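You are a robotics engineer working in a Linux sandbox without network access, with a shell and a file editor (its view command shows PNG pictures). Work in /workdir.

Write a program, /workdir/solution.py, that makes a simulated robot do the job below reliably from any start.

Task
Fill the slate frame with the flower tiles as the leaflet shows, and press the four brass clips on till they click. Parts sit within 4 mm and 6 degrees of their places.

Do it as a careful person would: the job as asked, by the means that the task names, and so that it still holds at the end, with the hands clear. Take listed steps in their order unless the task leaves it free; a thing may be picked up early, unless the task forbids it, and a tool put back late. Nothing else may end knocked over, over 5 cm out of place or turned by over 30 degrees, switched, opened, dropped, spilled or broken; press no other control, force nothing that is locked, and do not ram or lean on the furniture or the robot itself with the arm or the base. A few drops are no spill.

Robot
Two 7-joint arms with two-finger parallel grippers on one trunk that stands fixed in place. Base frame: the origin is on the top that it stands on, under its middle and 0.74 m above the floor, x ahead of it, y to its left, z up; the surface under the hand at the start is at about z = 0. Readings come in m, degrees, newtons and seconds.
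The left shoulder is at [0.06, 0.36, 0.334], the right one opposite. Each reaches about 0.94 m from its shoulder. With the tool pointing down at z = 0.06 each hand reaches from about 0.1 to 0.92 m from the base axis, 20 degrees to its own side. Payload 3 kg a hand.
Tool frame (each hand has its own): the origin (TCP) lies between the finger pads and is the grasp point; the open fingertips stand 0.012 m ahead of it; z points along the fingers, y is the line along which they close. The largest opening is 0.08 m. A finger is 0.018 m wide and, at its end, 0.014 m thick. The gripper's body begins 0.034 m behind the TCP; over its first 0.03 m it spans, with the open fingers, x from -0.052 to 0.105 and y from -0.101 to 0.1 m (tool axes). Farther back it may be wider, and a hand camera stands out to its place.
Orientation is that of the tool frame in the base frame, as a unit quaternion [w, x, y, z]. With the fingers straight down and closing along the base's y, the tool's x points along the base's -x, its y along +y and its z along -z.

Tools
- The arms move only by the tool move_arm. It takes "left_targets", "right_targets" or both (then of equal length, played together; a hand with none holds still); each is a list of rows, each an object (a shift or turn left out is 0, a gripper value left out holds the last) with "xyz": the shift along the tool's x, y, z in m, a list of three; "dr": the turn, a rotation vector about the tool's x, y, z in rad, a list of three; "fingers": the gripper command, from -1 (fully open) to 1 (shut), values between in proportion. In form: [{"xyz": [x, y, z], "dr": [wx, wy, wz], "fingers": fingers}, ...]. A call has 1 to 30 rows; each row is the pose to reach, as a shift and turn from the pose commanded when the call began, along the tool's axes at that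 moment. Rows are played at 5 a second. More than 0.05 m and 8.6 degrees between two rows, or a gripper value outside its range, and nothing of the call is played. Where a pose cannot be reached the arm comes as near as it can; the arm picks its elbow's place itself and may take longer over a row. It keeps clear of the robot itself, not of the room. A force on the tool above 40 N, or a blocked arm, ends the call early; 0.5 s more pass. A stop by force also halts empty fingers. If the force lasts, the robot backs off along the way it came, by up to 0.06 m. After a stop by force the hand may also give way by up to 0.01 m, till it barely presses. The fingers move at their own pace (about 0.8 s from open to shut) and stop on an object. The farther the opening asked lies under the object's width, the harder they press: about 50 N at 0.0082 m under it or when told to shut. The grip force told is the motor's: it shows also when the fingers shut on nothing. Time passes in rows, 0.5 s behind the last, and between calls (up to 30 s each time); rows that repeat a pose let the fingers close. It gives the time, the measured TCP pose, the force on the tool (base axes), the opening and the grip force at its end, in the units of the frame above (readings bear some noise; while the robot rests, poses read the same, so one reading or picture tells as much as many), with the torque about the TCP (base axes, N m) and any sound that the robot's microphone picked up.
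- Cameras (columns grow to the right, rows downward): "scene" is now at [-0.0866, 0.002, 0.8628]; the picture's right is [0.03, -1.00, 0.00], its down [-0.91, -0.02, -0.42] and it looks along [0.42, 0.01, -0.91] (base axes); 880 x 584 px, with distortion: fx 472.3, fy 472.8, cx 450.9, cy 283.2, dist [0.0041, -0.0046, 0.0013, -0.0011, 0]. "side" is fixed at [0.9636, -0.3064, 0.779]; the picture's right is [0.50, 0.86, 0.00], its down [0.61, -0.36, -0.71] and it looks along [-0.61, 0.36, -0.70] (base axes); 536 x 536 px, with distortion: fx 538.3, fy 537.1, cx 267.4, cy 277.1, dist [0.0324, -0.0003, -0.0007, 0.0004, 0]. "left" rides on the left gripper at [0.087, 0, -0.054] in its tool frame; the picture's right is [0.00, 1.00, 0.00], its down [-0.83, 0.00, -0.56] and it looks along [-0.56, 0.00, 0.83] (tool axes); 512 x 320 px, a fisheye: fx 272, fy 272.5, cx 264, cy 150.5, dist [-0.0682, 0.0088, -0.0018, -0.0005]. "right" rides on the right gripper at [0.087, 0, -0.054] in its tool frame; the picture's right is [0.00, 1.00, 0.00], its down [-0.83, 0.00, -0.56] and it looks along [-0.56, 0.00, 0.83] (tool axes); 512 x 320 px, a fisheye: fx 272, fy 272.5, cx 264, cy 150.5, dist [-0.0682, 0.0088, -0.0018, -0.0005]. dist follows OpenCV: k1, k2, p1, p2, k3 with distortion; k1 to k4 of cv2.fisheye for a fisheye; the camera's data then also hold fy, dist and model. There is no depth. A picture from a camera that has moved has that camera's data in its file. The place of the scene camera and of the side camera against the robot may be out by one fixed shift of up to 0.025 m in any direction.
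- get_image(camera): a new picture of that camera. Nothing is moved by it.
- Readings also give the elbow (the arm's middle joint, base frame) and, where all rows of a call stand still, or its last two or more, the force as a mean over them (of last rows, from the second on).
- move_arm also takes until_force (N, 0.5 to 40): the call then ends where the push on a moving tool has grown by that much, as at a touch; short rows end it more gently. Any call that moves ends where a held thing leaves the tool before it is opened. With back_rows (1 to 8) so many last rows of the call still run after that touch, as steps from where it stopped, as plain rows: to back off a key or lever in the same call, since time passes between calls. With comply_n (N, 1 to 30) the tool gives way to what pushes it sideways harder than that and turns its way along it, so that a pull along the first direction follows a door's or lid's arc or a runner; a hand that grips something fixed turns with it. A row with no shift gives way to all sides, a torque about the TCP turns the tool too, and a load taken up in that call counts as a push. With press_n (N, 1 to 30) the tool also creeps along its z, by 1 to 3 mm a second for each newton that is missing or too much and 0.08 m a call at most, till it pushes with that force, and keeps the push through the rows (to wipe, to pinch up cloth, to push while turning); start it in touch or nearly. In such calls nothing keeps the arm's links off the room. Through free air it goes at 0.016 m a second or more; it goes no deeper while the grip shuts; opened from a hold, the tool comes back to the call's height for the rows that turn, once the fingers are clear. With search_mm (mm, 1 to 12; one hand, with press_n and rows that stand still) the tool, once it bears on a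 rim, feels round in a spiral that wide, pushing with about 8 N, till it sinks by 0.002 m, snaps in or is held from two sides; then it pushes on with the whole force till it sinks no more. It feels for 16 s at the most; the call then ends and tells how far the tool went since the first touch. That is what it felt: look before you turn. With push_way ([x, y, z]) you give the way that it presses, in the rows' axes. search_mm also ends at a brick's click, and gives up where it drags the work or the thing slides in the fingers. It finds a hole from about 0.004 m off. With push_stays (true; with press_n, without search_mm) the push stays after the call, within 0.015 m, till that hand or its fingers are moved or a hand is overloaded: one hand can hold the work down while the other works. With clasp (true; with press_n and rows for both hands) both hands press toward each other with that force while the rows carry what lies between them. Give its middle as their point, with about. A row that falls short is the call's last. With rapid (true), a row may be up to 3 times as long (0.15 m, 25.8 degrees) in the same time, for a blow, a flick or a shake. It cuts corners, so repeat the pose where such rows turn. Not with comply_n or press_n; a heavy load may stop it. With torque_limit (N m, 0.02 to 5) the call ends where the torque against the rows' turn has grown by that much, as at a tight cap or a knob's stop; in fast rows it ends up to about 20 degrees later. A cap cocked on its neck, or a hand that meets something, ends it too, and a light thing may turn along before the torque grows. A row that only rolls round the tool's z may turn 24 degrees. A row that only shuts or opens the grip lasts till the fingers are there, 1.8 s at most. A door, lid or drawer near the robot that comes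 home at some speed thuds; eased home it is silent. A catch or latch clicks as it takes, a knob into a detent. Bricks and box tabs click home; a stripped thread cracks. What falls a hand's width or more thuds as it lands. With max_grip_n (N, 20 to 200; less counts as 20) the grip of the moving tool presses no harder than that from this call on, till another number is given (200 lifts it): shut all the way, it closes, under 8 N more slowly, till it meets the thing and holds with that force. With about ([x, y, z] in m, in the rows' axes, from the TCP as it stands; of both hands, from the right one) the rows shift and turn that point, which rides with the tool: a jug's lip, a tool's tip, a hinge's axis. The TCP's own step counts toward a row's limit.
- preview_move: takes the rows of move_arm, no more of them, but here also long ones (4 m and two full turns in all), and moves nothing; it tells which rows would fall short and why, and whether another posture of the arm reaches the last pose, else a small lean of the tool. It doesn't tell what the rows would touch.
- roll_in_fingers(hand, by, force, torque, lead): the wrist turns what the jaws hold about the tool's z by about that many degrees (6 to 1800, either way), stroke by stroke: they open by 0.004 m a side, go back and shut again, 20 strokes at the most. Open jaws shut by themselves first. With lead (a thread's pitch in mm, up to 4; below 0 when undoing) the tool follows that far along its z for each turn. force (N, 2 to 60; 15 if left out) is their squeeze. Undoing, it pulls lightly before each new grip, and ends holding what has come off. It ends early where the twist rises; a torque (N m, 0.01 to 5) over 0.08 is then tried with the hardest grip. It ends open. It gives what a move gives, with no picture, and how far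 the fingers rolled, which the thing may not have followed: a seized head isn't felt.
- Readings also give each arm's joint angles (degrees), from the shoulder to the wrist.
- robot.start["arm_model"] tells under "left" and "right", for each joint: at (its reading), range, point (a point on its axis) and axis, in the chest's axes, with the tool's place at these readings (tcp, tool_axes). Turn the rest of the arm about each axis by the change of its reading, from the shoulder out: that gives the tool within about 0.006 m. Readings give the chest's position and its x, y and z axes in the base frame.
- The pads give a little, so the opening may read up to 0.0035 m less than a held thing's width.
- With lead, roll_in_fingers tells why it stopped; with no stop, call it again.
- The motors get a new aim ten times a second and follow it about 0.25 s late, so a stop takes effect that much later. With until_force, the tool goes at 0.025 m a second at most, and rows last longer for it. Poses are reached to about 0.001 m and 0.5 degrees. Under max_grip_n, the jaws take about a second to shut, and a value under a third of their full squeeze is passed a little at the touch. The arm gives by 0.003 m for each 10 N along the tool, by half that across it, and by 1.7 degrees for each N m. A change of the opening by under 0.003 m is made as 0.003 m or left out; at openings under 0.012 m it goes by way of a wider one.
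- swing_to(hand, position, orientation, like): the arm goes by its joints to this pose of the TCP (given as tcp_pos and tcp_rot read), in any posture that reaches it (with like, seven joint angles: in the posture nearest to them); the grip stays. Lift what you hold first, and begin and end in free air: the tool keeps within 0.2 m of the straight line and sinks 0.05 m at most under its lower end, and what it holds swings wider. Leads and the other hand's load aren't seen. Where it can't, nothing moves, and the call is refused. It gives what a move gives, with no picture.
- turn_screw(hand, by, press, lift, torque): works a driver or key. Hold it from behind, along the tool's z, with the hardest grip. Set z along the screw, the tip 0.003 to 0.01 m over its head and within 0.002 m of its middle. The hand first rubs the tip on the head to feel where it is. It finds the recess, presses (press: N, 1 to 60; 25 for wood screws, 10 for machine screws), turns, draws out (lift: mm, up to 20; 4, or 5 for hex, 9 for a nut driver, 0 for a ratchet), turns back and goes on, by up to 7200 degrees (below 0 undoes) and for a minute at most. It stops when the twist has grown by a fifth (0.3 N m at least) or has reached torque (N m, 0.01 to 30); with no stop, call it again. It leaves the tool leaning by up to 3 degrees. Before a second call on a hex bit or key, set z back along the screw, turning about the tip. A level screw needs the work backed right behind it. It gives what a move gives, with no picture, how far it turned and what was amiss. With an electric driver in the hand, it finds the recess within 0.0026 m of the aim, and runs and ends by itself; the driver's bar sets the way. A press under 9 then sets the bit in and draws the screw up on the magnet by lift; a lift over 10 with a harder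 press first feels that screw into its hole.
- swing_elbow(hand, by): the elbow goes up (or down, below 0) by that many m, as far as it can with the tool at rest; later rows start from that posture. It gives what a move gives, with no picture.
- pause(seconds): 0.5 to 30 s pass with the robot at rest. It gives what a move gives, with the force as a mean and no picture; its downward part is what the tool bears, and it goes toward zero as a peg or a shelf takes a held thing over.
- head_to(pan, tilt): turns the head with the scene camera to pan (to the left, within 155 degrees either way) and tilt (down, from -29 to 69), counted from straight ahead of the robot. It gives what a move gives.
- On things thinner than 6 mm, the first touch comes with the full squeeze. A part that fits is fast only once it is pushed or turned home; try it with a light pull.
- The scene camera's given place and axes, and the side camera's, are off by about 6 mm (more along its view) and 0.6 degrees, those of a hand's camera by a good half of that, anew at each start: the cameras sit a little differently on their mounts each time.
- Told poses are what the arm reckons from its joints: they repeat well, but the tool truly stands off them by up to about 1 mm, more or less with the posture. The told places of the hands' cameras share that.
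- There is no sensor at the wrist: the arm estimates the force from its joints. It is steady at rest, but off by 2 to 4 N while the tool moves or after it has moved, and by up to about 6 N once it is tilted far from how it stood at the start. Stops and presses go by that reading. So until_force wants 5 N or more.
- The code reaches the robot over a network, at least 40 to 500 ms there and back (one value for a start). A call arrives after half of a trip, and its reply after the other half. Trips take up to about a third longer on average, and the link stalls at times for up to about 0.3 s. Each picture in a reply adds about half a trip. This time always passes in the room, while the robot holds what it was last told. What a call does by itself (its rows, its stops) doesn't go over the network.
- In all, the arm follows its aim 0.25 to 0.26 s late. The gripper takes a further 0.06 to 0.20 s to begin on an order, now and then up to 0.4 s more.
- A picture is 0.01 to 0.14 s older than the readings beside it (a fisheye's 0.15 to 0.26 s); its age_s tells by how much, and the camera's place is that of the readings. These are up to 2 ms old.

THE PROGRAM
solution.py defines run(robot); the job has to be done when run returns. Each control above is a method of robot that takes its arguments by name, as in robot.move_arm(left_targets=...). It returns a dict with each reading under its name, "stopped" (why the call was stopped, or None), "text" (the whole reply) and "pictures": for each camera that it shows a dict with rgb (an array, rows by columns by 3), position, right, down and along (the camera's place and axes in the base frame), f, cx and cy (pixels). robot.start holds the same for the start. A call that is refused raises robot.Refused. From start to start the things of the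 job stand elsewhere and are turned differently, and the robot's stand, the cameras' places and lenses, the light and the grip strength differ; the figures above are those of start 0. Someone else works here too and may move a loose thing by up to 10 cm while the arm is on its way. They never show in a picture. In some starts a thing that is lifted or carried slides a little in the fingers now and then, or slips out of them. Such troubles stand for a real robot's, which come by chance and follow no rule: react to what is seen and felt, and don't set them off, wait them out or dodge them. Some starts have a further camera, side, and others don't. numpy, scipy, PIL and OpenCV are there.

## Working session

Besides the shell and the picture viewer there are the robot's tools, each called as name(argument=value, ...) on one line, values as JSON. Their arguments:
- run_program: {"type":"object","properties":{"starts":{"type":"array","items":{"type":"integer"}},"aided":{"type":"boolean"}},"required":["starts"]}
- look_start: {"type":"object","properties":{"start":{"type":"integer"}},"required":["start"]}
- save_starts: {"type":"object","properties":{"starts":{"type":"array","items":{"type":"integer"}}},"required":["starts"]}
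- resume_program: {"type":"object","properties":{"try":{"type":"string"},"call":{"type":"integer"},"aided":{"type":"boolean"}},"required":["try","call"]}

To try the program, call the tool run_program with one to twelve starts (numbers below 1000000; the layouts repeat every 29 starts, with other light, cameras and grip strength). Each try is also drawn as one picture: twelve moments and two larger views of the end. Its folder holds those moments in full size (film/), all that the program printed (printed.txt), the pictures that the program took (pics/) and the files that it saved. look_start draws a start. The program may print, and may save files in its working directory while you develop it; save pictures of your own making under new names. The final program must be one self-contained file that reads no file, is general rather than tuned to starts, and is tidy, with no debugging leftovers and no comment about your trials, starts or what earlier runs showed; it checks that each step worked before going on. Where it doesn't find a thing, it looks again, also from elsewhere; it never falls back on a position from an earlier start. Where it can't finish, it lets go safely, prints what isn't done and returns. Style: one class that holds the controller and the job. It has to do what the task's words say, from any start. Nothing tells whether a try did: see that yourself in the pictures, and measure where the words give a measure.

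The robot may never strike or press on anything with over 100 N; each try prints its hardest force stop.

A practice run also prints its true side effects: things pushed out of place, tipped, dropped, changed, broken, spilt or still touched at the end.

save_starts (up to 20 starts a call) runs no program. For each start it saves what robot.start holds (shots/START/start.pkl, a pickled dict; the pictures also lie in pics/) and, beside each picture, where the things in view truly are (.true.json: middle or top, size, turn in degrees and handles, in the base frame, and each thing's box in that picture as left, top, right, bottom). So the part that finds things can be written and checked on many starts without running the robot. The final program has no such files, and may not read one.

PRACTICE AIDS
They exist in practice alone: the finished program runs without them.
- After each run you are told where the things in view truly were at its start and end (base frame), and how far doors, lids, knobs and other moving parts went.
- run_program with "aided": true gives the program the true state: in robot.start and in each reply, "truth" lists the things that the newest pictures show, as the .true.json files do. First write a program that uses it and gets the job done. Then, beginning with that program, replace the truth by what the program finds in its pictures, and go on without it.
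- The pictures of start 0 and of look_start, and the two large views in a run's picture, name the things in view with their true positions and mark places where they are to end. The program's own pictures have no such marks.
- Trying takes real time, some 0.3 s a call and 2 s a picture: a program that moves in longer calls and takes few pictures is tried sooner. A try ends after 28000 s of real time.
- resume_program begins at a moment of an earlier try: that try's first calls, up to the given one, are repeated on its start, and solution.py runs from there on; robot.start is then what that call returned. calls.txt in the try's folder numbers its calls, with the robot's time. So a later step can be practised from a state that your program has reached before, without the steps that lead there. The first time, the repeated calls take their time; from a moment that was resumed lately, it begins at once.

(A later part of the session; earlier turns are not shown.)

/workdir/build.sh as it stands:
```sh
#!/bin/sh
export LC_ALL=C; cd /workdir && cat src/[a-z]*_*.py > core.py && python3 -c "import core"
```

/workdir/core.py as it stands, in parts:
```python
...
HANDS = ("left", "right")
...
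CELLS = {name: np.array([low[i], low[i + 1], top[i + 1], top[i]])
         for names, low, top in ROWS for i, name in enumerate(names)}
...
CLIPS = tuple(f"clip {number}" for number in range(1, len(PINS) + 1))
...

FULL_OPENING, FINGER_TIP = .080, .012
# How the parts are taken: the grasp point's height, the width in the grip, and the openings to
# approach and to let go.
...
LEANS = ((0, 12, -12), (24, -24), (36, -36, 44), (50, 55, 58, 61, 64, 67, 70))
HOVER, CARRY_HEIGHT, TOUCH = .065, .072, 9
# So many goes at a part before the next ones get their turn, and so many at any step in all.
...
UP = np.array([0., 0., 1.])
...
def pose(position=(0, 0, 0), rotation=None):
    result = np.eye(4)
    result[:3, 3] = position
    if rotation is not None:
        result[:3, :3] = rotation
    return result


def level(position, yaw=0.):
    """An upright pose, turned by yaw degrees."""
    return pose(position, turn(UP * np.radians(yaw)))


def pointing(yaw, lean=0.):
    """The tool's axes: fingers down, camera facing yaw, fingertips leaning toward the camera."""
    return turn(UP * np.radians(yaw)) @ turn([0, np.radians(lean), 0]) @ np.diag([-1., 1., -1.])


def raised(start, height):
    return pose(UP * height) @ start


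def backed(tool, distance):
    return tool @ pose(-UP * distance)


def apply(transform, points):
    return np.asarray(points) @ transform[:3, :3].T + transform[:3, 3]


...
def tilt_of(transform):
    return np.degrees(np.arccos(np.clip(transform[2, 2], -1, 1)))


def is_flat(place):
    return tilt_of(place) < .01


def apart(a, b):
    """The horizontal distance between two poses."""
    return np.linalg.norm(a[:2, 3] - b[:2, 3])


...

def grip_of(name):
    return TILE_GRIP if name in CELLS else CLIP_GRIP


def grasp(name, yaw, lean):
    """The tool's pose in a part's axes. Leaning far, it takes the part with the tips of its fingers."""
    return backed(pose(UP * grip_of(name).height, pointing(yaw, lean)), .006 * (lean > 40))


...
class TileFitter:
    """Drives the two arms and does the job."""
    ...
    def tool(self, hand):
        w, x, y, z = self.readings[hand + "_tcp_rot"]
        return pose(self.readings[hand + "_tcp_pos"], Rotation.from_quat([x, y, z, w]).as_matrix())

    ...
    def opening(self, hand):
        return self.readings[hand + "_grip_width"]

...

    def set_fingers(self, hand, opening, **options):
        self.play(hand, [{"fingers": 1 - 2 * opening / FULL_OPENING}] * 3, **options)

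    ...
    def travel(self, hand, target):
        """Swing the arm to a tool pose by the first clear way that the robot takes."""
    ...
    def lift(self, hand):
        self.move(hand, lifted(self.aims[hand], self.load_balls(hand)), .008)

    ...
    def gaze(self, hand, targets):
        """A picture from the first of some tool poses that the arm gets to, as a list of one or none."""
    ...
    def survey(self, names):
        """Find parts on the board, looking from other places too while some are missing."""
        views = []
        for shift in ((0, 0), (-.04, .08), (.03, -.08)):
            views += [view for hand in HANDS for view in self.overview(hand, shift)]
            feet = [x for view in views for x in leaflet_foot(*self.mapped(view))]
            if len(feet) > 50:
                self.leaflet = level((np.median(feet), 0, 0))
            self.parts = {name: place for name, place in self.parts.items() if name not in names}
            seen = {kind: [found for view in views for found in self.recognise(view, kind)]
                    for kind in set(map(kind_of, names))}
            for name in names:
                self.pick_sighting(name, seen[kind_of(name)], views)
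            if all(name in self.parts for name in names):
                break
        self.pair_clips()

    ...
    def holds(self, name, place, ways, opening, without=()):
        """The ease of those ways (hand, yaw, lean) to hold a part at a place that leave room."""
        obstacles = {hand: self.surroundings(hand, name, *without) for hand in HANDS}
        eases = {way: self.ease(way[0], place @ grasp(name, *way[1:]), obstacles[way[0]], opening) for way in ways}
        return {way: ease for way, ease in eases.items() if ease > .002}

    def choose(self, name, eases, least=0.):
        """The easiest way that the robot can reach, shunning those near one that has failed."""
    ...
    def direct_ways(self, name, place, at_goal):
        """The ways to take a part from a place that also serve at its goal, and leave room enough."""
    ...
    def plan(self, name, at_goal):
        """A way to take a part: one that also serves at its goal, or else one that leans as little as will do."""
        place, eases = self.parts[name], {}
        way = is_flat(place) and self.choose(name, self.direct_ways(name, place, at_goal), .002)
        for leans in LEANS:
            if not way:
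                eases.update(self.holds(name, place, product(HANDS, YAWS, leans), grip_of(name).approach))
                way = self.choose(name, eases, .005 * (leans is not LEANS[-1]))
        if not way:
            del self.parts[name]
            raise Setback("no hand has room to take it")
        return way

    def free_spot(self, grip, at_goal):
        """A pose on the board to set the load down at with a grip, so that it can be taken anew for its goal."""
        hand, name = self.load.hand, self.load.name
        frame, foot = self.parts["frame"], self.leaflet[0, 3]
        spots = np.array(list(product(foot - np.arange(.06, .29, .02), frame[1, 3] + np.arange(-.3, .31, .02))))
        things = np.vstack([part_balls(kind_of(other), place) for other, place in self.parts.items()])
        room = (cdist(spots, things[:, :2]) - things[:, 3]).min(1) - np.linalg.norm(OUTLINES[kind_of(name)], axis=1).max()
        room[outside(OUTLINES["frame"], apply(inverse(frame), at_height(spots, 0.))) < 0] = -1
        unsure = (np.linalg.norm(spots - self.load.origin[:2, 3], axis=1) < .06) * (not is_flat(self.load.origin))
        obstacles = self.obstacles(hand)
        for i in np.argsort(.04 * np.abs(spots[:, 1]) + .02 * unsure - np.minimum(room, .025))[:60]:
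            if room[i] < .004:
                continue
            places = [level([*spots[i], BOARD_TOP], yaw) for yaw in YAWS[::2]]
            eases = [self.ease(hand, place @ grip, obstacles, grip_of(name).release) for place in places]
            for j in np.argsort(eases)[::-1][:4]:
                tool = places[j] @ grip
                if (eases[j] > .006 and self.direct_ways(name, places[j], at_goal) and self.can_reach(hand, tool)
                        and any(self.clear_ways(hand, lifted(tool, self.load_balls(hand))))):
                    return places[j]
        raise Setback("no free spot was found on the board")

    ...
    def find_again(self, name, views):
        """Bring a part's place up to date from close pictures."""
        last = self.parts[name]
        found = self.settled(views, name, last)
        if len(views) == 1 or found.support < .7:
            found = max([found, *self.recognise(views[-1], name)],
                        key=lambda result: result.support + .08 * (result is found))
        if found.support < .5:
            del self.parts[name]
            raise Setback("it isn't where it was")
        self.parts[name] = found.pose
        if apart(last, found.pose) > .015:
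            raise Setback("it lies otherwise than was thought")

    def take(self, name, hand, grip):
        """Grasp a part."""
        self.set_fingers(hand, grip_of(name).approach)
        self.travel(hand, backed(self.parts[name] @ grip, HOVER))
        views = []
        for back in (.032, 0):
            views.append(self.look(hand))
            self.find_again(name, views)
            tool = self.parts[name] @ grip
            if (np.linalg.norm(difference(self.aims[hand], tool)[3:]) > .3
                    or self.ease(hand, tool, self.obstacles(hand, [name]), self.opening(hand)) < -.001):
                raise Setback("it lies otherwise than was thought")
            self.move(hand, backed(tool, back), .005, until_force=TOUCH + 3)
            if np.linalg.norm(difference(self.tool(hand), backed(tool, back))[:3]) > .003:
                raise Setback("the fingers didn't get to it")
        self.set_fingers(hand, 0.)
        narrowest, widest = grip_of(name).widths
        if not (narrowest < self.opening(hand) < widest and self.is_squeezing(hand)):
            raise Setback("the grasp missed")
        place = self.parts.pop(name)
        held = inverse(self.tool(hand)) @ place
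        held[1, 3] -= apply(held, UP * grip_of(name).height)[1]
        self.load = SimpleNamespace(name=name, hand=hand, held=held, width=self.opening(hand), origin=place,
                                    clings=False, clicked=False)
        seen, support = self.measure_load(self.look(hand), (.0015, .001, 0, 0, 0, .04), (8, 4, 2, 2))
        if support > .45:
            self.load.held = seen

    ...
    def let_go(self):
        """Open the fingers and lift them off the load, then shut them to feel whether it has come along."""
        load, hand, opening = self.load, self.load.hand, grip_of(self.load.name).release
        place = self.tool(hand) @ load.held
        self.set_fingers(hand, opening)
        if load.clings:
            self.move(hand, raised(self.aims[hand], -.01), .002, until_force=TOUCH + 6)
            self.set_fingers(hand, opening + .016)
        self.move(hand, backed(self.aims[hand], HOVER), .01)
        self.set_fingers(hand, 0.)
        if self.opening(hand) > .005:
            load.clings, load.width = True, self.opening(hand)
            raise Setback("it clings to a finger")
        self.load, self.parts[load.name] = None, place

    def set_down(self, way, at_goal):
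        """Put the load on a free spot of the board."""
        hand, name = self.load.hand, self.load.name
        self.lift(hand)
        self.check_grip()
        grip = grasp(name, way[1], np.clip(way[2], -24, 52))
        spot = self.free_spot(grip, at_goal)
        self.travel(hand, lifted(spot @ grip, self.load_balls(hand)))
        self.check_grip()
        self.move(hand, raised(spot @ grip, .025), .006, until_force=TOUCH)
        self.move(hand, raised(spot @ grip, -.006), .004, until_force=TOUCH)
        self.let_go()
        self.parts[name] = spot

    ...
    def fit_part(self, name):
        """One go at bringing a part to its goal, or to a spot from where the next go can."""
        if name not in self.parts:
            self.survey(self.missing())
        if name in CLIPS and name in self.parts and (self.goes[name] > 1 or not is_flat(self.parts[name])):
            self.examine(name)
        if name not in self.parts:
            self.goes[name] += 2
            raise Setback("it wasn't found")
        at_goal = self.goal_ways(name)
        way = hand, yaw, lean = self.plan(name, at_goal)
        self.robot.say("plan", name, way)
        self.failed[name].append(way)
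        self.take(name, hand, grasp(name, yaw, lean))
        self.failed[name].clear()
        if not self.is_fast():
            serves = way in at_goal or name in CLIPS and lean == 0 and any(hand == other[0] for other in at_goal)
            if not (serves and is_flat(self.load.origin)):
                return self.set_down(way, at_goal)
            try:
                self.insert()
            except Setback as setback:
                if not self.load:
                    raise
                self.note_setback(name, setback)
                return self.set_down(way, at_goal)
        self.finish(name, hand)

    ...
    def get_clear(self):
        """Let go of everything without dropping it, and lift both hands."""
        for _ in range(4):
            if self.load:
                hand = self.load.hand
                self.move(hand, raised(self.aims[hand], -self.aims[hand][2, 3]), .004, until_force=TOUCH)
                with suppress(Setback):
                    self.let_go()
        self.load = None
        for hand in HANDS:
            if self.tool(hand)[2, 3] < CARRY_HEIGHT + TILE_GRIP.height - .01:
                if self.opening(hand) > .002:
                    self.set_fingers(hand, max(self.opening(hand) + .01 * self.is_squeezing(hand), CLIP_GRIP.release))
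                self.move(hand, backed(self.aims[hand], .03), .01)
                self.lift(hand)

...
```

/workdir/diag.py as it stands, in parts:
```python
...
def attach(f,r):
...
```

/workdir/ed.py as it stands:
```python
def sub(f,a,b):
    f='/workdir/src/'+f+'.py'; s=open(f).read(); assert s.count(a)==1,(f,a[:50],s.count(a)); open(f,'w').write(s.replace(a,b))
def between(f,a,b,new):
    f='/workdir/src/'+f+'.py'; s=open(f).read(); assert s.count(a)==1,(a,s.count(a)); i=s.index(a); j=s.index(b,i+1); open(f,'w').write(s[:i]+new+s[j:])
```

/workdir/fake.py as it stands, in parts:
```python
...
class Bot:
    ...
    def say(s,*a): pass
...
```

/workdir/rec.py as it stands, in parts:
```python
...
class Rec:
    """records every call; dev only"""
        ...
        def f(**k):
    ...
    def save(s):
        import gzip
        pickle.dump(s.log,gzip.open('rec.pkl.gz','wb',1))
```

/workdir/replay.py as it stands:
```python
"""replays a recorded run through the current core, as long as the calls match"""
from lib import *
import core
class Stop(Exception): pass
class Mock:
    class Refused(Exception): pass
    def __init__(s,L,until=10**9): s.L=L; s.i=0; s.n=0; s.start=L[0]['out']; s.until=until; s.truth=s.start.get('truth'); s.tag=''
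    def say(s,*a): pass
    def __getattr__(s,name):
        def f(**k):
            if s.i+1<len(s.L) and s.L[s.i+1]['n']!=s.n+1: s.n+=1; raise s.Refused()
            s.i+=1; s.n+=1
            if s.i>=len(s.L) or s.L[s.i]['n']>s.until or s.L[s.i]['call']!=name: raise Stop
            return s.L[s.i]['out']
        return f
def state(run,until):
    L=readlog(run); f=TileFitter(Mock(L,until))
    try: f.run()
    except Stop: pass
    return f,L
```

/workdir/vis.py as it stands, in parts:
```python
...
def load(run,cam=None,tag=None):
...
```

```bash
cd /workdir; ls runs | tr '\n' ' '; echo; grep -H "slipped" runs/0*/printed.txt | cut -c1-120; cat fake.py
```

```text
003_start22 004_start0 005_start0 006_start0 007_start26 007_start7 008_start3 008_start7 009_start0 010_start0 011_start0 012_start0 013_start1 013_start2 013_start24 013_start4 014_start10 014_start13 014_start21 014_start22 014_start27 014_start6 015_start0 016_start2 017_start0 018_start3 019_start2 020_start2 021_start0 021_start1 021_start24 022_start0 022_start1 022_start24 023_start24 024_start10 024_start21 024_start8 025_start21 025_start24 025_start8 026_start21 026_start24 026_start8 027_start40 027_start41 028_start39 028_start40 028_start43 028_start53 029_start60 029_start67 029_start75 029_start76 029_start78 029_start80 029_start85 029_start86 030_start80 031_start61 031_start63 031_start69 031_start70 
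runs/021_start1/printed.txt:yellow: it slipped out of the fingers
runs/022_start0/printed.txt:teal: it slipped out of the fingers
runs/025_start24/printed.txt:orange: it slipped out of the fingers
runs/026_start24/printed.txt:clip 3: it slipped out of the fingers
runs/026_start24/printed.txt:clip 3: it slipped out of the fingers
runs/026_start24/printed.txt:clip 3: it slipped out of the fingers
runs/026_start24/printed.txt:clip 3: it slipped out of the fingers
runs/026_start24/printed.txt:clip 3: it slipped out of the fingers
runs/026_start24/printed.txt:clip 3: it slipped out of the fingers
runs/027_start40/printed.txt:red: it slipped out of the fingers
runs/028_start39/printed.txt:red: it slipped out of the fingers
runs/028_start39/printed.txt:clip 4: it slipped out of the fingers
runs/029_start80/printed.txt:pink: it slipped out of the fingers
runs/031_start61/printed.txt:purple: it slipped out of the fingers
runs/031_start61/printed.txt:orange: it slipped out of the fingers
runs/031_start61/printed.txt:green: it slipped out of the fingers
runs/031_start61/printed.txt:clip 1: it slipped out of the fingers
runs/031_start61/printed.txt:clip 3: it slipped out of the fingers
runs/031_start61/printed.txt:clip 3: it slipped out of the fingers
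runs/031_start63/printed.txt:teal: it slipped out of the fingers
runs/031_start63/printed.txt:orange: it slipped out of the fingers
runs/031_start63/printed.txt:yellow: it slipped out of the fingers
runs/031_start63/printed.txt:pink: it slipped out of the fingers
runs/031_start63/printed.txt:clip 2: it slipped out of the fingers
runs/031_start69/printed.txt:red: it slipped out of the fingers
runs/031_start69/printed.txt:orange: it slipped out of the fingers
runs/031_start69/printed.txt:clip 1: it slipped out of the fingers
runs/031_start69/printed.txt:clip 2: it slipped out of the fingers
runs/031_start69/printed.txt:clip 4: it slipped out of the fingers
runs/031_start70/printed.txt:orange: it slipped out of the fingers
runs/031_start70/printed.txt:orange: it slipped out of the fingers
runs/031_start70/printed.txt:green: it slipped out of the fingers
runs/031_start70/printed.txt:clip 4: it slipped out of the fingers
"""kinematic stand-in for robot + vision: tests planning and job logic. python3 fake.py seed0 seed1 [trouble]"""
from w5 import *
import core,collections,traceback
core.fleck_contrast=lambda v,f:.2
class Bot:
    class Refused(Exception): pass
    def __init__(s,f,rng,trouble): s.f=f; s.T={k:v.copy() for k,v in f.parts.items()}; s.held=None; s.rng=rng; s.trouble=trouble; s.n=0; s.cmd={h:f.tool(h) for h in HANDS}; s.inframe={}; s.swings=0
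    def say(s,*a): pass
    def out(s,h,T,q=None,**k):
        s.n+=1; f=s.f
        if q is None: q=posture(f.arms[h],T)
        if q is None: q=f.angles(h); print('   (no posture)',T[:3,3])
        x,y,z,w=Rotation.from_matrix(T[:3,:3]).as_quat(); s.cmd[h]=T
        r={h+'_joint angles':np.degrees(q),h+'_tcp_pos':T[:3,3],h+'_tcp_rot':[w,x,y,z],'stopped':None,**k}
        if s.held and s.held[0]==h:
            s.T[s.held[1]]=T@s.held[2]
            if s.held[1]=='frame':
                p=s.T['frame']; s.T['frame']=level([*p[:2,3],.012],yaw_of(p)); s.T.update({n:s.T['frame']@o for n,o in s.inframe.items()})
            elif T[2,3]>.085 and s.rng.random()<.02*s.trouble:
                n=s.held[1]; s.held=None; s.scatter(n); r.update({h+'_grip_width':0.,'stopped':'left'})
        return r
    def scatter(s,n):
        p=s.T[n]
        for i in range(300):
            c=level([*(p[:2,3]+s.rng.uniform(-.07,.07,2)*(1+i/50)),.012],yaw_of(p)+s.rng.uniform(-40,40))
            B=part_balls(kind_of(n),c); O=np.vstack([part_balls(kind_of(m),q) for m,q in s.T.items() if m!=n and not(n=='frame' and m in s.inframe)])
            if cdist(B[:,:2],O[:,:2]).min()>.015 and .2<c[0,3] and B[:,0].max()<.54 and (n=='frame' or outside(OUTLINES['frame'],apply(inverse(s.T['frame']),c[:3,3]))>0) and all(np.hypot(B[:,0]-.06,B[:,1]-y).min()>.09 for y in(.36,-.36)):
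                s.T[n]=c; s.T.update({m:s.T['frame']@o for m,o in s.inframe.items()}); return
        if n!='frame': s.T[n]=level([.45,.4,.012])
    def swing_to(s,hand,position,orientation,like):
        w,x,y,z=orientation; s.swings+=1
        if not s.held and s.rng.random()<.008*s.trouble:
            n=s.rng.choice([n for n in s.T if n not in s.inframe]+['frame']*2); s.scatter(str(n))
        return s.out(hand,pose(position,Rotation.from_quat([x,y,z,w]).as_matrix()),np.radians(like))
    def preview_move(s,**k): return {'text':'every row is in reach'}
    def move_arm(s,**k):
        h='left' if 'left_targets' in k else 'right'; row=k[h+'_targets'][-1]; T=nudged(s.cmd[h],np.r_[row.get('xyz',[0]*3),row.get('dr',[0]*3)]); e={}
        if 'fingers' in row:
            w=(1-row['fingers'])*.04; e={h+'_grip_width':w,h+'_grasp_force':30*(w==0)}
            if w==0 and not s.held:
                for n,p in s.T.items():
                    if n!='frame' and np.linalg.norm(apply(p,UP*grip_of(n).height)-T[:3,3])<.009 and not(n in CLIPS and n in s.inframe): s.held=(h,n,inverse(T)@p); s.inframe.pop(n,None); e[h+'_grip_width']=.025 if n in CELLS else .016
                if not s.held and np.linalg.norm(apply(s.T['frame'],at_height(PINS,RIM+.015))-T[:3,3],axis=1).min()<.005: s.held=(h,'frame',inverse(T)@s.T['frame']); e[h+'_grip_width']=.006
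            elif w>0 and s.held and s.held[0]==h:
                n=s.held[1]; s.held=None; p=s.T[n]
                if n!='frame':
                    loc=inverse(s.T['frame'])@p; inside=outside(OUTLINES['frame'],loc[:3,3])<0
                    s.T[n]=level([*p[:2,3],.012+inside*(FLOOR if n in CELLS else RIM)],yaw_of(p))
                    if inside: s.inframe[n]=inverse(s.T['frame'])@s.T[n]
        elif s.held and s.held[0]==h and s.held[1]!='frame':
            n=s.held[1]; p=T@s.held[2]; inside=outside(OUTLINES['frame'],apply(inverse(s.T['frame']),p[:3,3]))<0
            floor=.012+inside*(FLOOR if n in CELLS else RIM)+.008*(inside and s.rng.random()<.1*s.trouble)
            if p[2,3]<floor and T[2,3]<s.cmd[h][2,3]:
                T=raised(T,floor-p[2,3]); e['stopped']='touch'
                if n in CLIPS and inside and 'until_force' not in k: e['heard']='snap'
        return {**s.out(h,T),**e} if not(s.held is None and 'fingers' not in row and False) else None
class Fit(TileFitter):
    def look(s,h): return SimpleNamespace(hand=h,tool=s.tool(h),camera=s.tool(h)@s.told_mounts[h])
    def truth(s,name):
        T=s.robot.T
        if name not in CLIPS: return T[name]
        return min((T[c] for c in CLIPS),key=lambda p:apart(p,s.parts[name]))
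    def survey(s,names):
        for h in HANDS:
            if len(s.overview(h,(0,0)))<2: print('   (overview short)')
        s.parts.update({n:s.robot.T[n] for n in names if n not in CLIPS})
        s.parts.update(zip([n for n in names if n in CLIPS],[s.robot.T[c] for c in CLIPS if c not in s.robot.inframe])); s.pair_clips()
    def calibrate(s,h):
        v=s.look_round(h,s.parts["frame"])
        if len(v)<3: raise Setback('few views %s %d'%(h,len(v)))
        s.place_frame(s.robot.T['frame']); return v
    def find_again(s,name,views):
        last=s.parts[name]; s.parts[name]=s.truth(name)
        if apart(last,s.parts[name])>.015: raise Setback('moved')
    def measure_load(s,*a): s.check_grip(); return s.load.held,1.
    def follow_frame(s,view):
        last=s.parts['frame']; s.place_frame(s.robot.T['frame'])
        if apart(last,s.parts['frame'])>.015: s.ready=False; s.lift(view.hand); raise Setback('frame moved')
    def is_seated(s,name,views,play=0): s.parts[name]=s.robot.T[name]; return np.linalg.norm(difference(s.goal(name),s.robot.T[name]))<.01
def trial(seed,trouble):
    f=layout(seed%29); f.__class__=Fit; rng=np.random.default_rng(seed)
    for n in TILE_ORDER+CLIPS:
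        if n not in f.parts: f.parts[n]=level([.45,0,.012]); b=Bot(f,rng,0); b.scatter(n); f.parts[n]=b.T[n]
    f.robot=Bot(f,rng,trouble); f.parts={}; said=[]; core.print=lambda a:said.append(a); t=time.process_time()
    try: f.run()
    except Exception: traceback.print_exc()
    print(seed,'calls',f.robot.n,'drags',f.drags,'%.0fs'%(time.process_time()-t),'; '.join(k+(' x%d'%v)*(v>1) for k,v in collections.Counter(said).items()).replace('All tiles and clips are fitted.','OK'),flush=True); return f
if __name__=='__main__':
    for seed in range(int(sys.argv[1]),int(sys.argv[2])): trial(seed,float(sys.argv[3]) if len(sys.argv)>3 else 0)
```

```bash
cd /workdir && cat lib.py diag.py rec.py tk.py sv.py snap.py; nproc
```

```text
import pickle,time,sys
from core import *
from dev import q2R
np.set_printoptions(precision=2,suppress=True,linewidth=200)
U=np.array([1e3]*3+[57.3]*3)
def readlog(run):
    import gzip,os
    p=f'/workdir/runs/{run}/rec.pkl'
    return pickle.load(open(p,'rb') if os.path.exists(p) else gzip.open(p+'.gz'))
def views(L,errs=None):
    s=L[0]['out']; M={h:inverse(pose(s[h+'_tcp_pos'],q2R(s[h+'_tcp_rot'])))@camera_pose(s['pictures'][h]) for h in HANDS}; V={}
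    for l in L:
        if l['call']=='get_image' and l['args']['camera'] in HANDS:
            h=l['args']['camera']; v=make_view(h,l['out']['pictures'][h],M[h],(errs or {}).get(h,np.zeros(6)),l['st'][h+'_grip_width'])
            v.hand=h; v.truth=l['out'].get('truth'); v.tag=l['tag']; v.n=l['n']; V[l['n']]=v
    return V
def true_pose(t):
    n=t['name'].split()[0]
    if n in CELLS:
        mid=(OUTLINES[n].min(0)+OUTLINES[n].max(0))/2
        return level([*t['centre'][:2],t['centre'][2]-t['size'][2]/2],t['yaw'])@pose([*-mid,0])
    return level([*t['centre'][:2],t['centre'][2]-t['size'][2]/2],t['yaw'])
def tru(T,n): return [t for t in T if n in t['name']]
def overlay(v,results,Z=3,gain=1.,amp=10):
    im=cv2.resize(np.clip(v.rgb*gain,0,255).astype('u1'),None,fx=Z,fy=Z,interpolation=cv2.INTER_CUBIC)[:,:,::-1].copy()
    for r in results:
        for i,e in r.edges.items():
            if e.view is v:
                res=((project(v,apply(r.pose,e.local),pose(r.step[14+3*i:17+3*i])@nudged(v.camera,r.mount))-e.pixels)*e.across).sum(1)
                for p,a,b in zip(e.pixels,e.across,res):
                    p=(p+.5)*Z-.5; cv2.circle(im,tuple(np.rint(p).astype(int)),1,(0,255,0),-1); cv2.line(im,tuple(np.rint(p).astype(int)),tuple(np.rint(p+a*b*amp).astype(int)),(0,0,255),1)
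    return im
_C={}
def index(run):
    if run not in _C: _C[run]=(pickle.load(open(f'/workdir/cases/{run}/index.pkl','rb')),pickle.load(open(f'/workdir/cases/{run}/start.pkl','rb')))
    return _C[run][0]
def case(run,n):
    """a TileFitter in the state it had at picture n, and that picture's view"""
    import copy
    from types import SimpleNamespace as NS
    c=index(run)[n]; f=TileFitter(NS(start=_C[run][1],say=lambda *a:None))
    f.__dict__.update(copy.deepcopy(c['snap'])); f.readings.update(c['st']); h=c['hand']
    p=dict(c['pic'],rgb=cv2.imread(f'/workdir/cases/{run}/{n}.png')[:,:,::-1].copy())
    v=make_view(h,p,f.told_mounts[h],f.mount_errors[h],f.opening(h)); v.n=n; v.truth=c['truth']; f.truth=c['truth']
    return f,v
def sheet(I,cols=2):
    I=list(I)
    while len(I)%cols: I.append(0*I[0])
    cv2.imwrite('/workdir/v/a.png',np.vstack([np.hstack(I[i:i+cols]) for i in range(0,len(I),cols)]))
def shot(v,rs=(),Z=2,label=''):
    im=overlay(v,rs,Z,gain=min(2.5,150/np.percentile(v.rgb,70)),amp=5); cv2.putText(im,f'{v.n} {label}',(5,25),0,.7,(255,255,255),2); return im
"""dev only: logs estimates against the truth"""
import numpy as np, core, time
from core import *
U=np.array([1e3]*3+[57.3]*3)
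def true_pose(t):
    n=t['name'].split()[0]
    if n in CELLS:
        mid=(OUTLINES[n].min(0)+OUTLINES[n].max(0))/2
        return level([*t['centre'][:2],t['centre'][2]-t['size'][2]/2],t['yaw'])@pose([*-mid,0])
    return level([*t['centre'][:2],t['centre'][2]-t['size'][2]/2],t['yaw'])
def err(r,name,p):
    T=[t for t in (r.truth or []) if {'frame':'slate'}.get(name,kind_of(name)) in t['name']]
    if not T: return ''
    t=min(T,key=lambda t:apart(true_pose(t),p)); g=true_pose(t)
    return 'ERR %s dyaw %.1f tilt %.0f/%d'%(((p[:3,3]-g[:3,3])*1e3).round(1),0 if 'clip' in name else (yaw_of(p)-yaw_of(g)+180)%360-180,tilt_of(p),t['tilt'])
def attach(f,r):
    np.set_printoptions(precision=2,suppress=True,linewidth=200)
    fit0=core.fit; last={}
    def fit(*a,**k):
        last['r']=fit0(*a,**k); return last['r']
    core.fit=fit
    def wrap(n,after):
        g=getattr(f,n)
        def h(*a,**k):
            r.tag=n; t=time.process_time()
            try: return g(*a,**k)
            finally:
                try: r.say('#',n,'%.1fs'%(time.process_time()-t),after(*a,**k))
                except Exception as e: r.say('#',n,'diag',repr(e))
        setattr(f,n,h)
    wrap('survey',lambda names:'foot %.3f\n'%f.leaflet[0,3]+'\n'.join('#   %s %s %s'%(n,(f.parts[n][:3,3]*1e3).round(0),err(r,n,f.parts[n])) if n in f.parts else '#   %s MISSING'%n for n in names))
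    wrap('calibrate',lambda h:'%s sup %.2f mount %s %s'%(h,last['r'].support,f.mount_errors[h]*U,err(r,'frame',f.parts['frame'])))
    wrap('follow_frame',lambda v:'sup %.2f doubt %s at %s %.2f %s'%(last['r'].support,(last['r'].doubt*U)[[0,1,5]],f.parts['frame'][:2,3]*1e3,yaw_of(f.parts['frame']),err(r,'frame',f.parts['frame'])))
    wrap('find_again',lambda n,v:'%s lastsup %.2f %s'%(n,last['r'].support,err(r,n,f.parts[n])))
    def ld(*a):
        l=f.load; d=difference(inverse(pose(UP*grip_of(l.name).height,pointing(heading(inverse(l.held))))),l.held)
        return '%s sup %.2f held %s head %.1f tilt %.1f %s'%(l.name,last['r'].support,l.held[:3,3]*1e3,heading(inverse(l.held)),180-tilt_of(l.held),err(r,l.name,f.tool(l.hand)@l.held))
    wrap('watch_load',ld); wrap('take',ld)
    wrap('plan',lambda n,a:n); wrap('free_spot',lambda *a:'')
    look0=f.look
    def look(h):
        v=look0(h); r.log[-1]['snap']=snapshot(f); return v
    f.look=look
def snapshot(f):
    import copy,traceback
    d=copy.deepcopy({k:getattr(f,k) for k in ('mount_errors','aims','woods','leaflet','parts','fitted','load','frame_axis')})
    d['stack']=[x.name for x in traceback.extract_stack() if x.filename.endswith('core.py')]
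    return d
import pickle,numpy as np
class Rec:
    """records every call; dev only"""
    def __init__(s,robot):
        s.r=robot; s.start=robot.start; s.Refused=robot.Refused; s.log=[]; s.st=dict(robot.start); s.tag=''; s.truth=robot.start.get('truth'); s.txt=open('trace.txt','w'); s.n=0
        s.log.append(dict(call='start',out=dict(robot.start),tag='',n=0))
    def say(s,*a):
        print(*a,file=s.txt,flush=True)
    def __getattr__(s,name):
        def f(**k):
            s.n+=1
            try: o=getattr(s.r,name)(**k)
            except s.Refused as e:
                s.say(s.n,name,'REFUSED',str(e)[:200]); raise
            if o.get('truth'): s.truth=o['truth']
            if name=='get_image': s.say('pic',s.n)
            if name not in('get_image','preview_move'):
                s.st.update(o)
                h=k.get('hand') or ('left' if 'left_targets' in k else 'right')
                extra=[l for l in o['text'].split('\n') if not l.startswith(('time_s','left_','right_','chest','head','left joints','right joints','truth'))]
                s.say(s.n,o['time_s'],name[:5],h[0],o[h+'_tcp_pos'],'F',o[h+'_contact_force'],'w',o[h+'_grip_width'],o[h+'_grasp_force'],{a:b for a,b in k.items() if a not in('left_targets','right_targets','hand','position','orientation','like')} or '',' | '.join(extra)[:300])
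            s.log.append(dict(call=name,args=k,out=o,tag=s.tag,n=s.n,st={a:b for a,b in s.st.items() if a not in('pictures','truth','text','arm_model')}))
            return o
        return f
    def save(s):
        import gzip
        pickle.dump(s.log,gzip.open('rec.pkl.gz','wb',1))
"""replays the close looks at clips: python3 tk.py [core module]"""
import sys,os,importlib
sys.modules['core']=importlib.import_module(sys.argv[1] if len(sys.argv)>1 else 'core')
from lib import *
from multiprocessing import Pool
def job(a):
    run,n1,n2,n3=a; f,v=case(run,n1); loose=[c for c in f.missing(CLIPS) if c in f.parts]
    if not loose: return
    name=min(loose,key=lambda c:apart(f.parts[c],v.tool))
    if apart(f.parts[name],v.tool)>.02: return
    T=min([t for t in v.truth if 'clip' in t['name']],key=lambda t:np.hypot(*(v.tool[:2,3]-t['centre'][:2])),default=None)
    if T is None or T['tilt']>5: return
    try: f.find_again(name,[v]); t1=tilt_of(f.parts[name]); f.find_again(name,[v,case(run,n2)[1]])
    except Setback as e: return (run,n1,str(e))
    e=(apply(f.parts[name],UP*.008)-T['centre'])*1e3; t2=tilt_of(f.parts[name])
    g,w=case(run,n3); 
    if g.load is None: return (run,n1,e,t1,t2,None,None)
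    held,sup=g.measure_load(w,(.0015,.001,0,0,0,.04),(8,4,2,2))
    return (run,n1,e,t1,t2,sup,(held-g.load.held)[:3,3]*1e3)
if __name__=='__main__':
    J=[]
    for run in sorted(os.listdir('cases')):
        ns=[n for n,c in index(run).items() if c['snap']['stack'][-1]=='take']
        J+=[(run,n,n+2,n+5) for n in ns if n+2 in ns and n+5 in ns and index(run)[n]['snap']['load'] is None]
    R=[r for r in Pool(2).map(job,J) if r]; ok=[r for r in R if len(r)>3]
    print(len(R),[r for r in R if len(r)==3],[(r[0],r[1],round(r[3]),round(r[4])) for r in ok if max(r[3],r[4])>1])
    print('err',np.percentile(np.abs([r[2] for r in ok]),[50,90,100],axis=0).round(1).tolist())
    H=[r for r in ok if r[5] is not None]; print('held sup',np.percentile([r[5] for r in H],[0,10,50]).round(2),'shift mean',np.mean([r[6] for r in H],0),'sd',np.std([r[6] for r in H],0))
"""replays recorded surveys (first round only): python3 sv.py [core module] [filter]"""
import sys,os,importlib,collections,time
mod=sys.argv[1] if len(sys.argv)>1 else 'core'
sys.modules['core']=importlib.import_module(mod)
from lib import *
from multiprocessing import Pool
def groups(run):
    G=[]; last=-99
    for n,c in index(run).items():
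        if 'survey' in c['snap']['stack']:
            if not G or prev_other or len(G[-1])==4: G.append([]); G[-1].append(n); first=prev_other; F.append(prev_other)
            else: G[-1].append(n)
            prev_other=False
        else: prev_other=True
    return G
def job(a):
    run,ns=a; f,v=case(run,ns[0]); V=[case(run,n)[1] for n in ns]; T={}
    for v in V:
        for t in v.truth: T[(t['name'],*np.round(t['centre'],2))]=t
    calls=[]
    def overview(h,shift):
        return [v for v in V if v.hand==h][::-1] if shift==(0,0) else (_ for _ in ()).throw(StopIteration)
    f.overview=overview; names=f.missing()
    try: f.survey(names)
    except (StopIteration,RuntimeError): pass
    out=[]; clips=[f.parts[c] for c in names if c in CLIPS and c in f.parts]; used=set()
    for t in T.values():
        k=t['name'].split()[0]
        if k=='brass':
            if any(np.hypot(*(f.goal(c)[:2,3]-t['centre'][:2]))<.01 for c in f.fitted if c in CLIPS) or t['centre'][2]>.1: continue
            p=min(clips,key=lambda p:np.linalg.norm(apply(p,UP*.008)-t['centre']),default=None); k='clip'
            e=None if p is None else np.linalg.norm(apply(p,UP*.008)-t['centre'])*1e3
        elif k in names:
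            p=f.parts.get(k); mid=(OUTLINES[k].min(0)+OUTLINES[k].max(0))/2
            e=None if p is None else np.linalg.norm(apply(p,[*mid,t['size'][2]/2])-t['centre'])*1e3
            if e is not None and t['tilt']<5 and abs((yaw_of(p)-t['yaw']+180)%360-180)>12: e+=20
        else: continue
        out.append((run,ns[0],k,t['tilt'],t['centre'][2],None if e is None or e>40 else round(e,1),None if p is None else round(tilt_of(p))))
    return out
if __name__=='__main__':
    J=[]
    for run in sorted(os.listdir('cases')):
        if len(sys.argv)>2 and sys.argv[2] not in run: continue
        G=[]; fresh=True; seen=collections.Counter()
        for n,c in index(run).items():
            if 'survey' not in c['snap']['stack']: fresh=True; continue
            if fresh: G.append([]); fresh=False
            if len(G[-1])<4: G[-1].append(n)
        for g in G:
            c=index(run)[g[0]]
            if 'frame' in c['snap']['parts'] and c['snap']['mount_errors']['right'].any() and len(g)==4 and c['snap']['load'] is None:
                key=str(sorted((t['name'],*np.round(t['centre'],2)) for n in g for t in index(run)[n]['truth'] if 'tile' in t['name'] or 'clip' in t['name'])); seen[key]+=1
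                if seen[key]==1: J.append((run,g))
    t=time.time(); R=sum(Pool(2).map(job,J,1),[]); print(len(J),'surveys %.0fs'%(time.time()-t))
    for kind in ('clip','tile'):
        A=[r for r in R if (r[2]=='clip')==(kind=='clip')]
        bad=[r for r in A if r[5] is None or r[5]>9 or abs(r[6]-r[3])>(14 if kind=='clip' else 17)]
        E=[r[5] for r in A if r[5] is not None]
        print(kind,len(A),'bad',len(bad),'err',np.percentile(E,[50,90,99]).round(1))
        for r in [r for r in bad if '026_start24' not in r[0] or r[3]>8][:30]: print('  ',*r)
        if kind=='clip': print('  odd ok:',[(r[3],r[6],float(r[5])) for r in A if r[3]>8 and r not in bad])
"""python3 snap.py RUN..: adds snapshots to an older recording by replay; pack(): compact store in cases/"""
from replay import *
import diag,gzip,os
for run in sys.argv[1:]:
    L=readlog(run)
    if not any('snap' in l for l in L):
        m=Mock(L); f=TileFitter(m); look0=f.look; core.print=lambda *a:None
        def look(h):
            v=look0(h); L[m.i]['snap']=diag.snapshot(f); return v
        f.look=look
        try: f.run()
        except Stop: print('stopped at',m.i,len(L))
    os.makedirs(f'cases/{run}',exist_ok=True)
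    st=dict(L[0]['out']); pickle.dump(st,open(f'cases/{run}/start.pkl','wb')); idx={}
    for l in L:
        if 'snap' in l:
            h=l['args']['camera']; p=dict(l['out']['pictures'][h]); cv2.imwrite(f'cases/{run}/{l["n"]}.png',p.pop('rgb')[:,:,::-1])
            idx[l['n']]=dict(hand=h,pic=p,snap=l['snap'],st=l['st'],truth=l['out'].get('truth'))
    pickle.dump(idx,open(f'cases/{run}/index.pkl','wb')); print(run,len(idx))
2
```

```bash
cd /workdir && cat > e10.py <<'EOF'
from ed import *
between('a_head','# How the parts are taken','HOVER, CARRY',
'''# How the parts are taken: the grasp point's height, the width in the grip, the openings to approach
# and to let go, and the greatest lean to set down with. A toppled clip is taken across its brim.
TILE_GRIP = SimpleNamespace(height=.024, widths=(.016, .032), approach=.044, release=.036, lean=52)
CLIP_GRIP = SimpleNamespace(height=.0165, widths=(.012, .019), approach=.029, release=.025, lean=52)
BRIM_GRIP = SimpleNamespace(height=.0015, widths=(.024, .033), approach=.042, release=.040, lean=48)
# The tool's headings and its leans against a part's axis, these in groups with the best first.
YAWS = range(0, 360, 15)
LEANS = ((0, 12, -12), (24, -24), (36, -36, 44), (50, 55, 58, 61, 64, 67, 70))
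BRIM_LEANS = ((94, 100, 106), (118, 130, 156, 168, 180), (-106, -118, -130))
''')
sub('a_head','''def grip_of(name):
    return TILE_GRIP if name in CELLS else CLIP_GRIP
''','''def grip_of(name, lean=0):
    return TILE_GRIP if name in CELLS else CLIP_GRIP if abs(lean) < 90 else BRIM_GRIP
''')
sub('a_head','''grip_of(name).height, pointing(yaw, lean)), .006 * (lean > 40))''','''grip_of(name, lean).height, pointing(yaw, lean)), .006 * (abs(lean) > 40))''')
sub('a_head','''def raised(start, height):''','''def spun(start, way):
    """A pose turned about its own z till its x points as nearly as it can along a way."""
    x, y, _ = way @ start[:3, :3]
    return start @ level((0, 0, 0), np.degrees(np.arctan2(y, x)))


def raised(start, height):''')
between('f_job','        place, eases = self.parts[name], {}','        if not way:\n            del',
'''        toppled = name in CLIPS and tilt_of(self.parts[name]) > 90
        if toppled:
            self.parts[name] = spun(self.parts[name], UP)
        place, eases = self.parts[name], {}
        yaws = [yaw for yaw in YAWS if not toppled or abs(place[2, :3] @ pointing(yaw)[:, 1]) < .1]
        way = is_flat(place) and self.choose(name, self.direct_ways(name, place, at_goal), .002)
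        for leans in BRIM_LEANS if toppled else LEANS:
            if not way:
                eases.update(self.holds(name, place, product(HANDS, yaws, leans), grip_of(name, leans[0]).approach))
                way = self.choose(name, eases, .005 * (leans in LEANS[:-1]))
''')
sub('f_job','''obstacles, grip_of(name).release) for place in places]''','''obstacles, self.load.grip.release) for place in places]''')
sub('f_job','''        self.parts[name] = found.pose
        if apart(last''','''        self.parts[name] = spun(found.pose, last[:3, 0]) if name in CLIPS else found.pose
        if apart(last''')
between('f_job','    def take(self, name, hand, grip):','        views = []\n        for back',
'''    def take(self, name, hand, yaw, lean):
        """Grasp a part."""
        grip, hold = grip_of(name, lean), grasp(name, yaw, lean)
        self.set_fingers(hand, grip.approach)
        self.travel(hand, backed(self.parts[name] @ hold, HOVER))
''')
sub('f_job','''            tool = self.parts[name] @ grip
''','''            tool = self.parts[name] @ hold
''')
sub('f_job','''narrowest, widest = grip_of(name).widths''','''narrowest, widest = grip.widths''')
sub('f_job','''apply(held, UP * grip_of(name).height)[1]
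        self.load = SimpleNamespace(name=name, hand=hand, held=held, width=self.opening(hand), origin=place,
                                    clings=False, clicked=False)''','''apply(held, UP * grip.height)[1]
        self.load = SimpleNamespace(name=name, hand=hand, grip=grip, held=held, width=self.opening(hand),
                                    origin=place, clings=False, clicked=False)''')
sub('f_job','''grip_of(self.load.name).release
''','''self.load.grip.release
''')
sub('f_job','''if self.opening(hand) > .005:''','''if self.opening(hand) > SHUT:''')
sub('f_job','''if self.opening(hand) > .002:
''','''if self.opening(hand) > SHUT:
''')
sub('a_head','FULL_OPENING, FINGER_TIP = .080, .012','FULL_OPENING, SHUT, FINGER_TIP = .080, .001, .012')
sub('f_job','np.clip(way[2], -24, 52))','np.clip(way[2], -24, self.load.grip.lean))')
sub('f_job','self.take(name, hand, grasp(name, yaw, lean))','self.take(name, *way)')
sub('f_job','way = hand, yaw, lean = self.plan','way = hand, _, lean = self.plan')
EOF
python3 e10.py && ./build.sh && grep -h -o " w 0.00[0-9]* [0-9.]*" runs/029*/trace.txt runs/031*/trace.txt runs/028*/trace.txt| awk '{print $2}' | sort | uniq -c | head -40
```

```text
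     41 0.0018
      2 0.0055
     16 0.0056
```

```bash
cd /workdir && grep -h -o " w -\?0.0\(00[0-9]*\)\? " runs/0[23]*/trace.txt | sort | uniq -c; cat w5.py | head -40
```

```text
   4045  w 0.0 
import json,glob
from lib import *
from replay import Mock
def layout(s):
    T={}
    for fn in glob.glob(f'shots/{s}/pics/*.true.json'):
        for t in json.load(open(fn))['things']:
            k=t['name']+str(t['centre']); T.setdefault(k,t)
    T=list(T.values()); st=pickle.load(open(f'shots/{s}/start.pkl','rb')); f=TileFitter(Mock([dict(out=st)]))
    lf=tru(T,'leaflet')[0]; f.leaflet=level((lf['centre'][0]-.0965,0,0)); k=0
    for t in T:
        if 'size' not in t: continue
        n=t['name'].split()[0]; p=true_pose(t)
        if n in CELLS:
            if t['tilt']>3:
                side=abs(t['centre'][1]-lf['centre'][1])>.40 and t['centre'][0]>.24
                ax=np.array([-np.sign(t['centre'][1]),0,0]) if side else np.array([0,-1.,0]); c=np.array(t['centre'])
                p=pose(c)@pose(rotation=turn(ax*np.radians(t['tilt'])))@pose(-c)@p
            else: p[2,3]=round(p[2,3]/.012)*.012
            f.parts[n]=p
        elif n=='slate': p[2,3]=.012; f.parts['frame']=p
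        elif n=='brass': k+=1; f.parts[f'clip {k}']=p
    return f
if __name__=='__main__':
  for s in range(29):
    f=layout(s); out=[]
    for n in [*TILE_ORDER,*CLIPS]:
        if n not in f.parts: out.append(n+' unseen'); continue
        p=f.parts[n]; best=(-1,)
        for leans in ((0,),(12,-12),(24,-24),(36,),(45,),(55,),(62,),(70,)):
            e=f.holds(n,p,product(HANDS,range(0,360,15),leans),grip_of(n).approach)
            if e: w=max(e,key=e.get); best=max(best,(e[w],w))
            if best[0]>.006: break
        if best[0]<.006 or abs(best[1][2])>24: out.append('%s (%.0f,%.0f) t%.0f r%.0f: %s'%(n,p[0,3]*1e3,p[1,3]*1e3,tilt_of(p),1e3*np.hypot(p[0,3]-.06,abs(p[1,3])-.36),'NONE' if best[0]<0 else '%.0f %s%d'%(best[0]*1e3,best[1][0][0],best[1][2])))
    if out: print(s,'; '.join(out),flush=True)
```

```bash
cd /workdir && python3 - <<'EOF'
from ed import *
sub('d_control','[{"fingers": 1 - 2 * opening / FULL_OPENING}] * 3, **options)','[{"fingers": max(-1., 1 - 2 * opening / FULL_OPENING)}] * 3)')
sub('d_control','def set_fingers(self, hand, opening, **options):','def set_fingers(self, hand, opening):')
EOF
grep -n "set_fingers" src/*.py | grep "=" ; ./build.sh
cat > toppler.py <<'EOF'
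import sys; sys.path.insert(0,'/workdir')
import importlib, traceback, builtins, time, numpy as np
import core; importlib.reload(core)
from core import *
from rec import Rec
import diag
def run(robot):
    """dev only: tips clips out of the hand over the board, to practise the recovery"""
    r=Rec(robot); f=core.TileFitter(r); core.print=lambda *a:(r.say('PRINT',*a),builtins.print(*a))
    diag.attach(f,r); rng=np.random.default_rng(int(abs(robot.start['left_tcp_pos'][0])*1e4)); left=[4]
    insert=f.insert
    def ins():
        if f.load.name in CLIPS and left[0] and rng.random()<.8:
            left[0]-=1; h=f.load.hand; f.lift(h); p=f.load.origin[:3,3]
            f.gaze(h,[pose((p[0],p[1],z),pointing(y,rng.uniform(55,85))) for z in (.13,.16) for y in rng.permutation(24)*15])
            f.set_fingers(h,.04); f.set_fingers(h,0.); r.say('DROP',f.load.name,f.tool(h)[:3,3]*1e3)
        insert()
    f.insert=ins
    core.GOES_IN_ALL=12; core.GOES_IN_A_ROW=6
    try: f.run()
    except Exception: r.say(traceback.format_exc()); print(traceback.format_exc()[-600:])
    finally: r.save()
EOF
cp toppler.py solution.py; cp -r src src_032
sed -i 's/    def measure_load(s,\*a)/    def examine(s,name): s.parts[name]=s.truth(name)\n    def measure_load(s,*a)/' fake.py
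OMP_NUM_THREADS=1 python3 fake.py 0 3 1
```

```text
0 calls 386 drags 0 22s inspection: frame moved; clip 3: moved; OK
1 calls 428 drags 0 23s clip 2: moved; clip 3: moved; clip 4: it didn't go in; OK
2 calls 350 drags 0 17s purple: it slipped out of the fingers; clip 2: it didn't go in; OK
```

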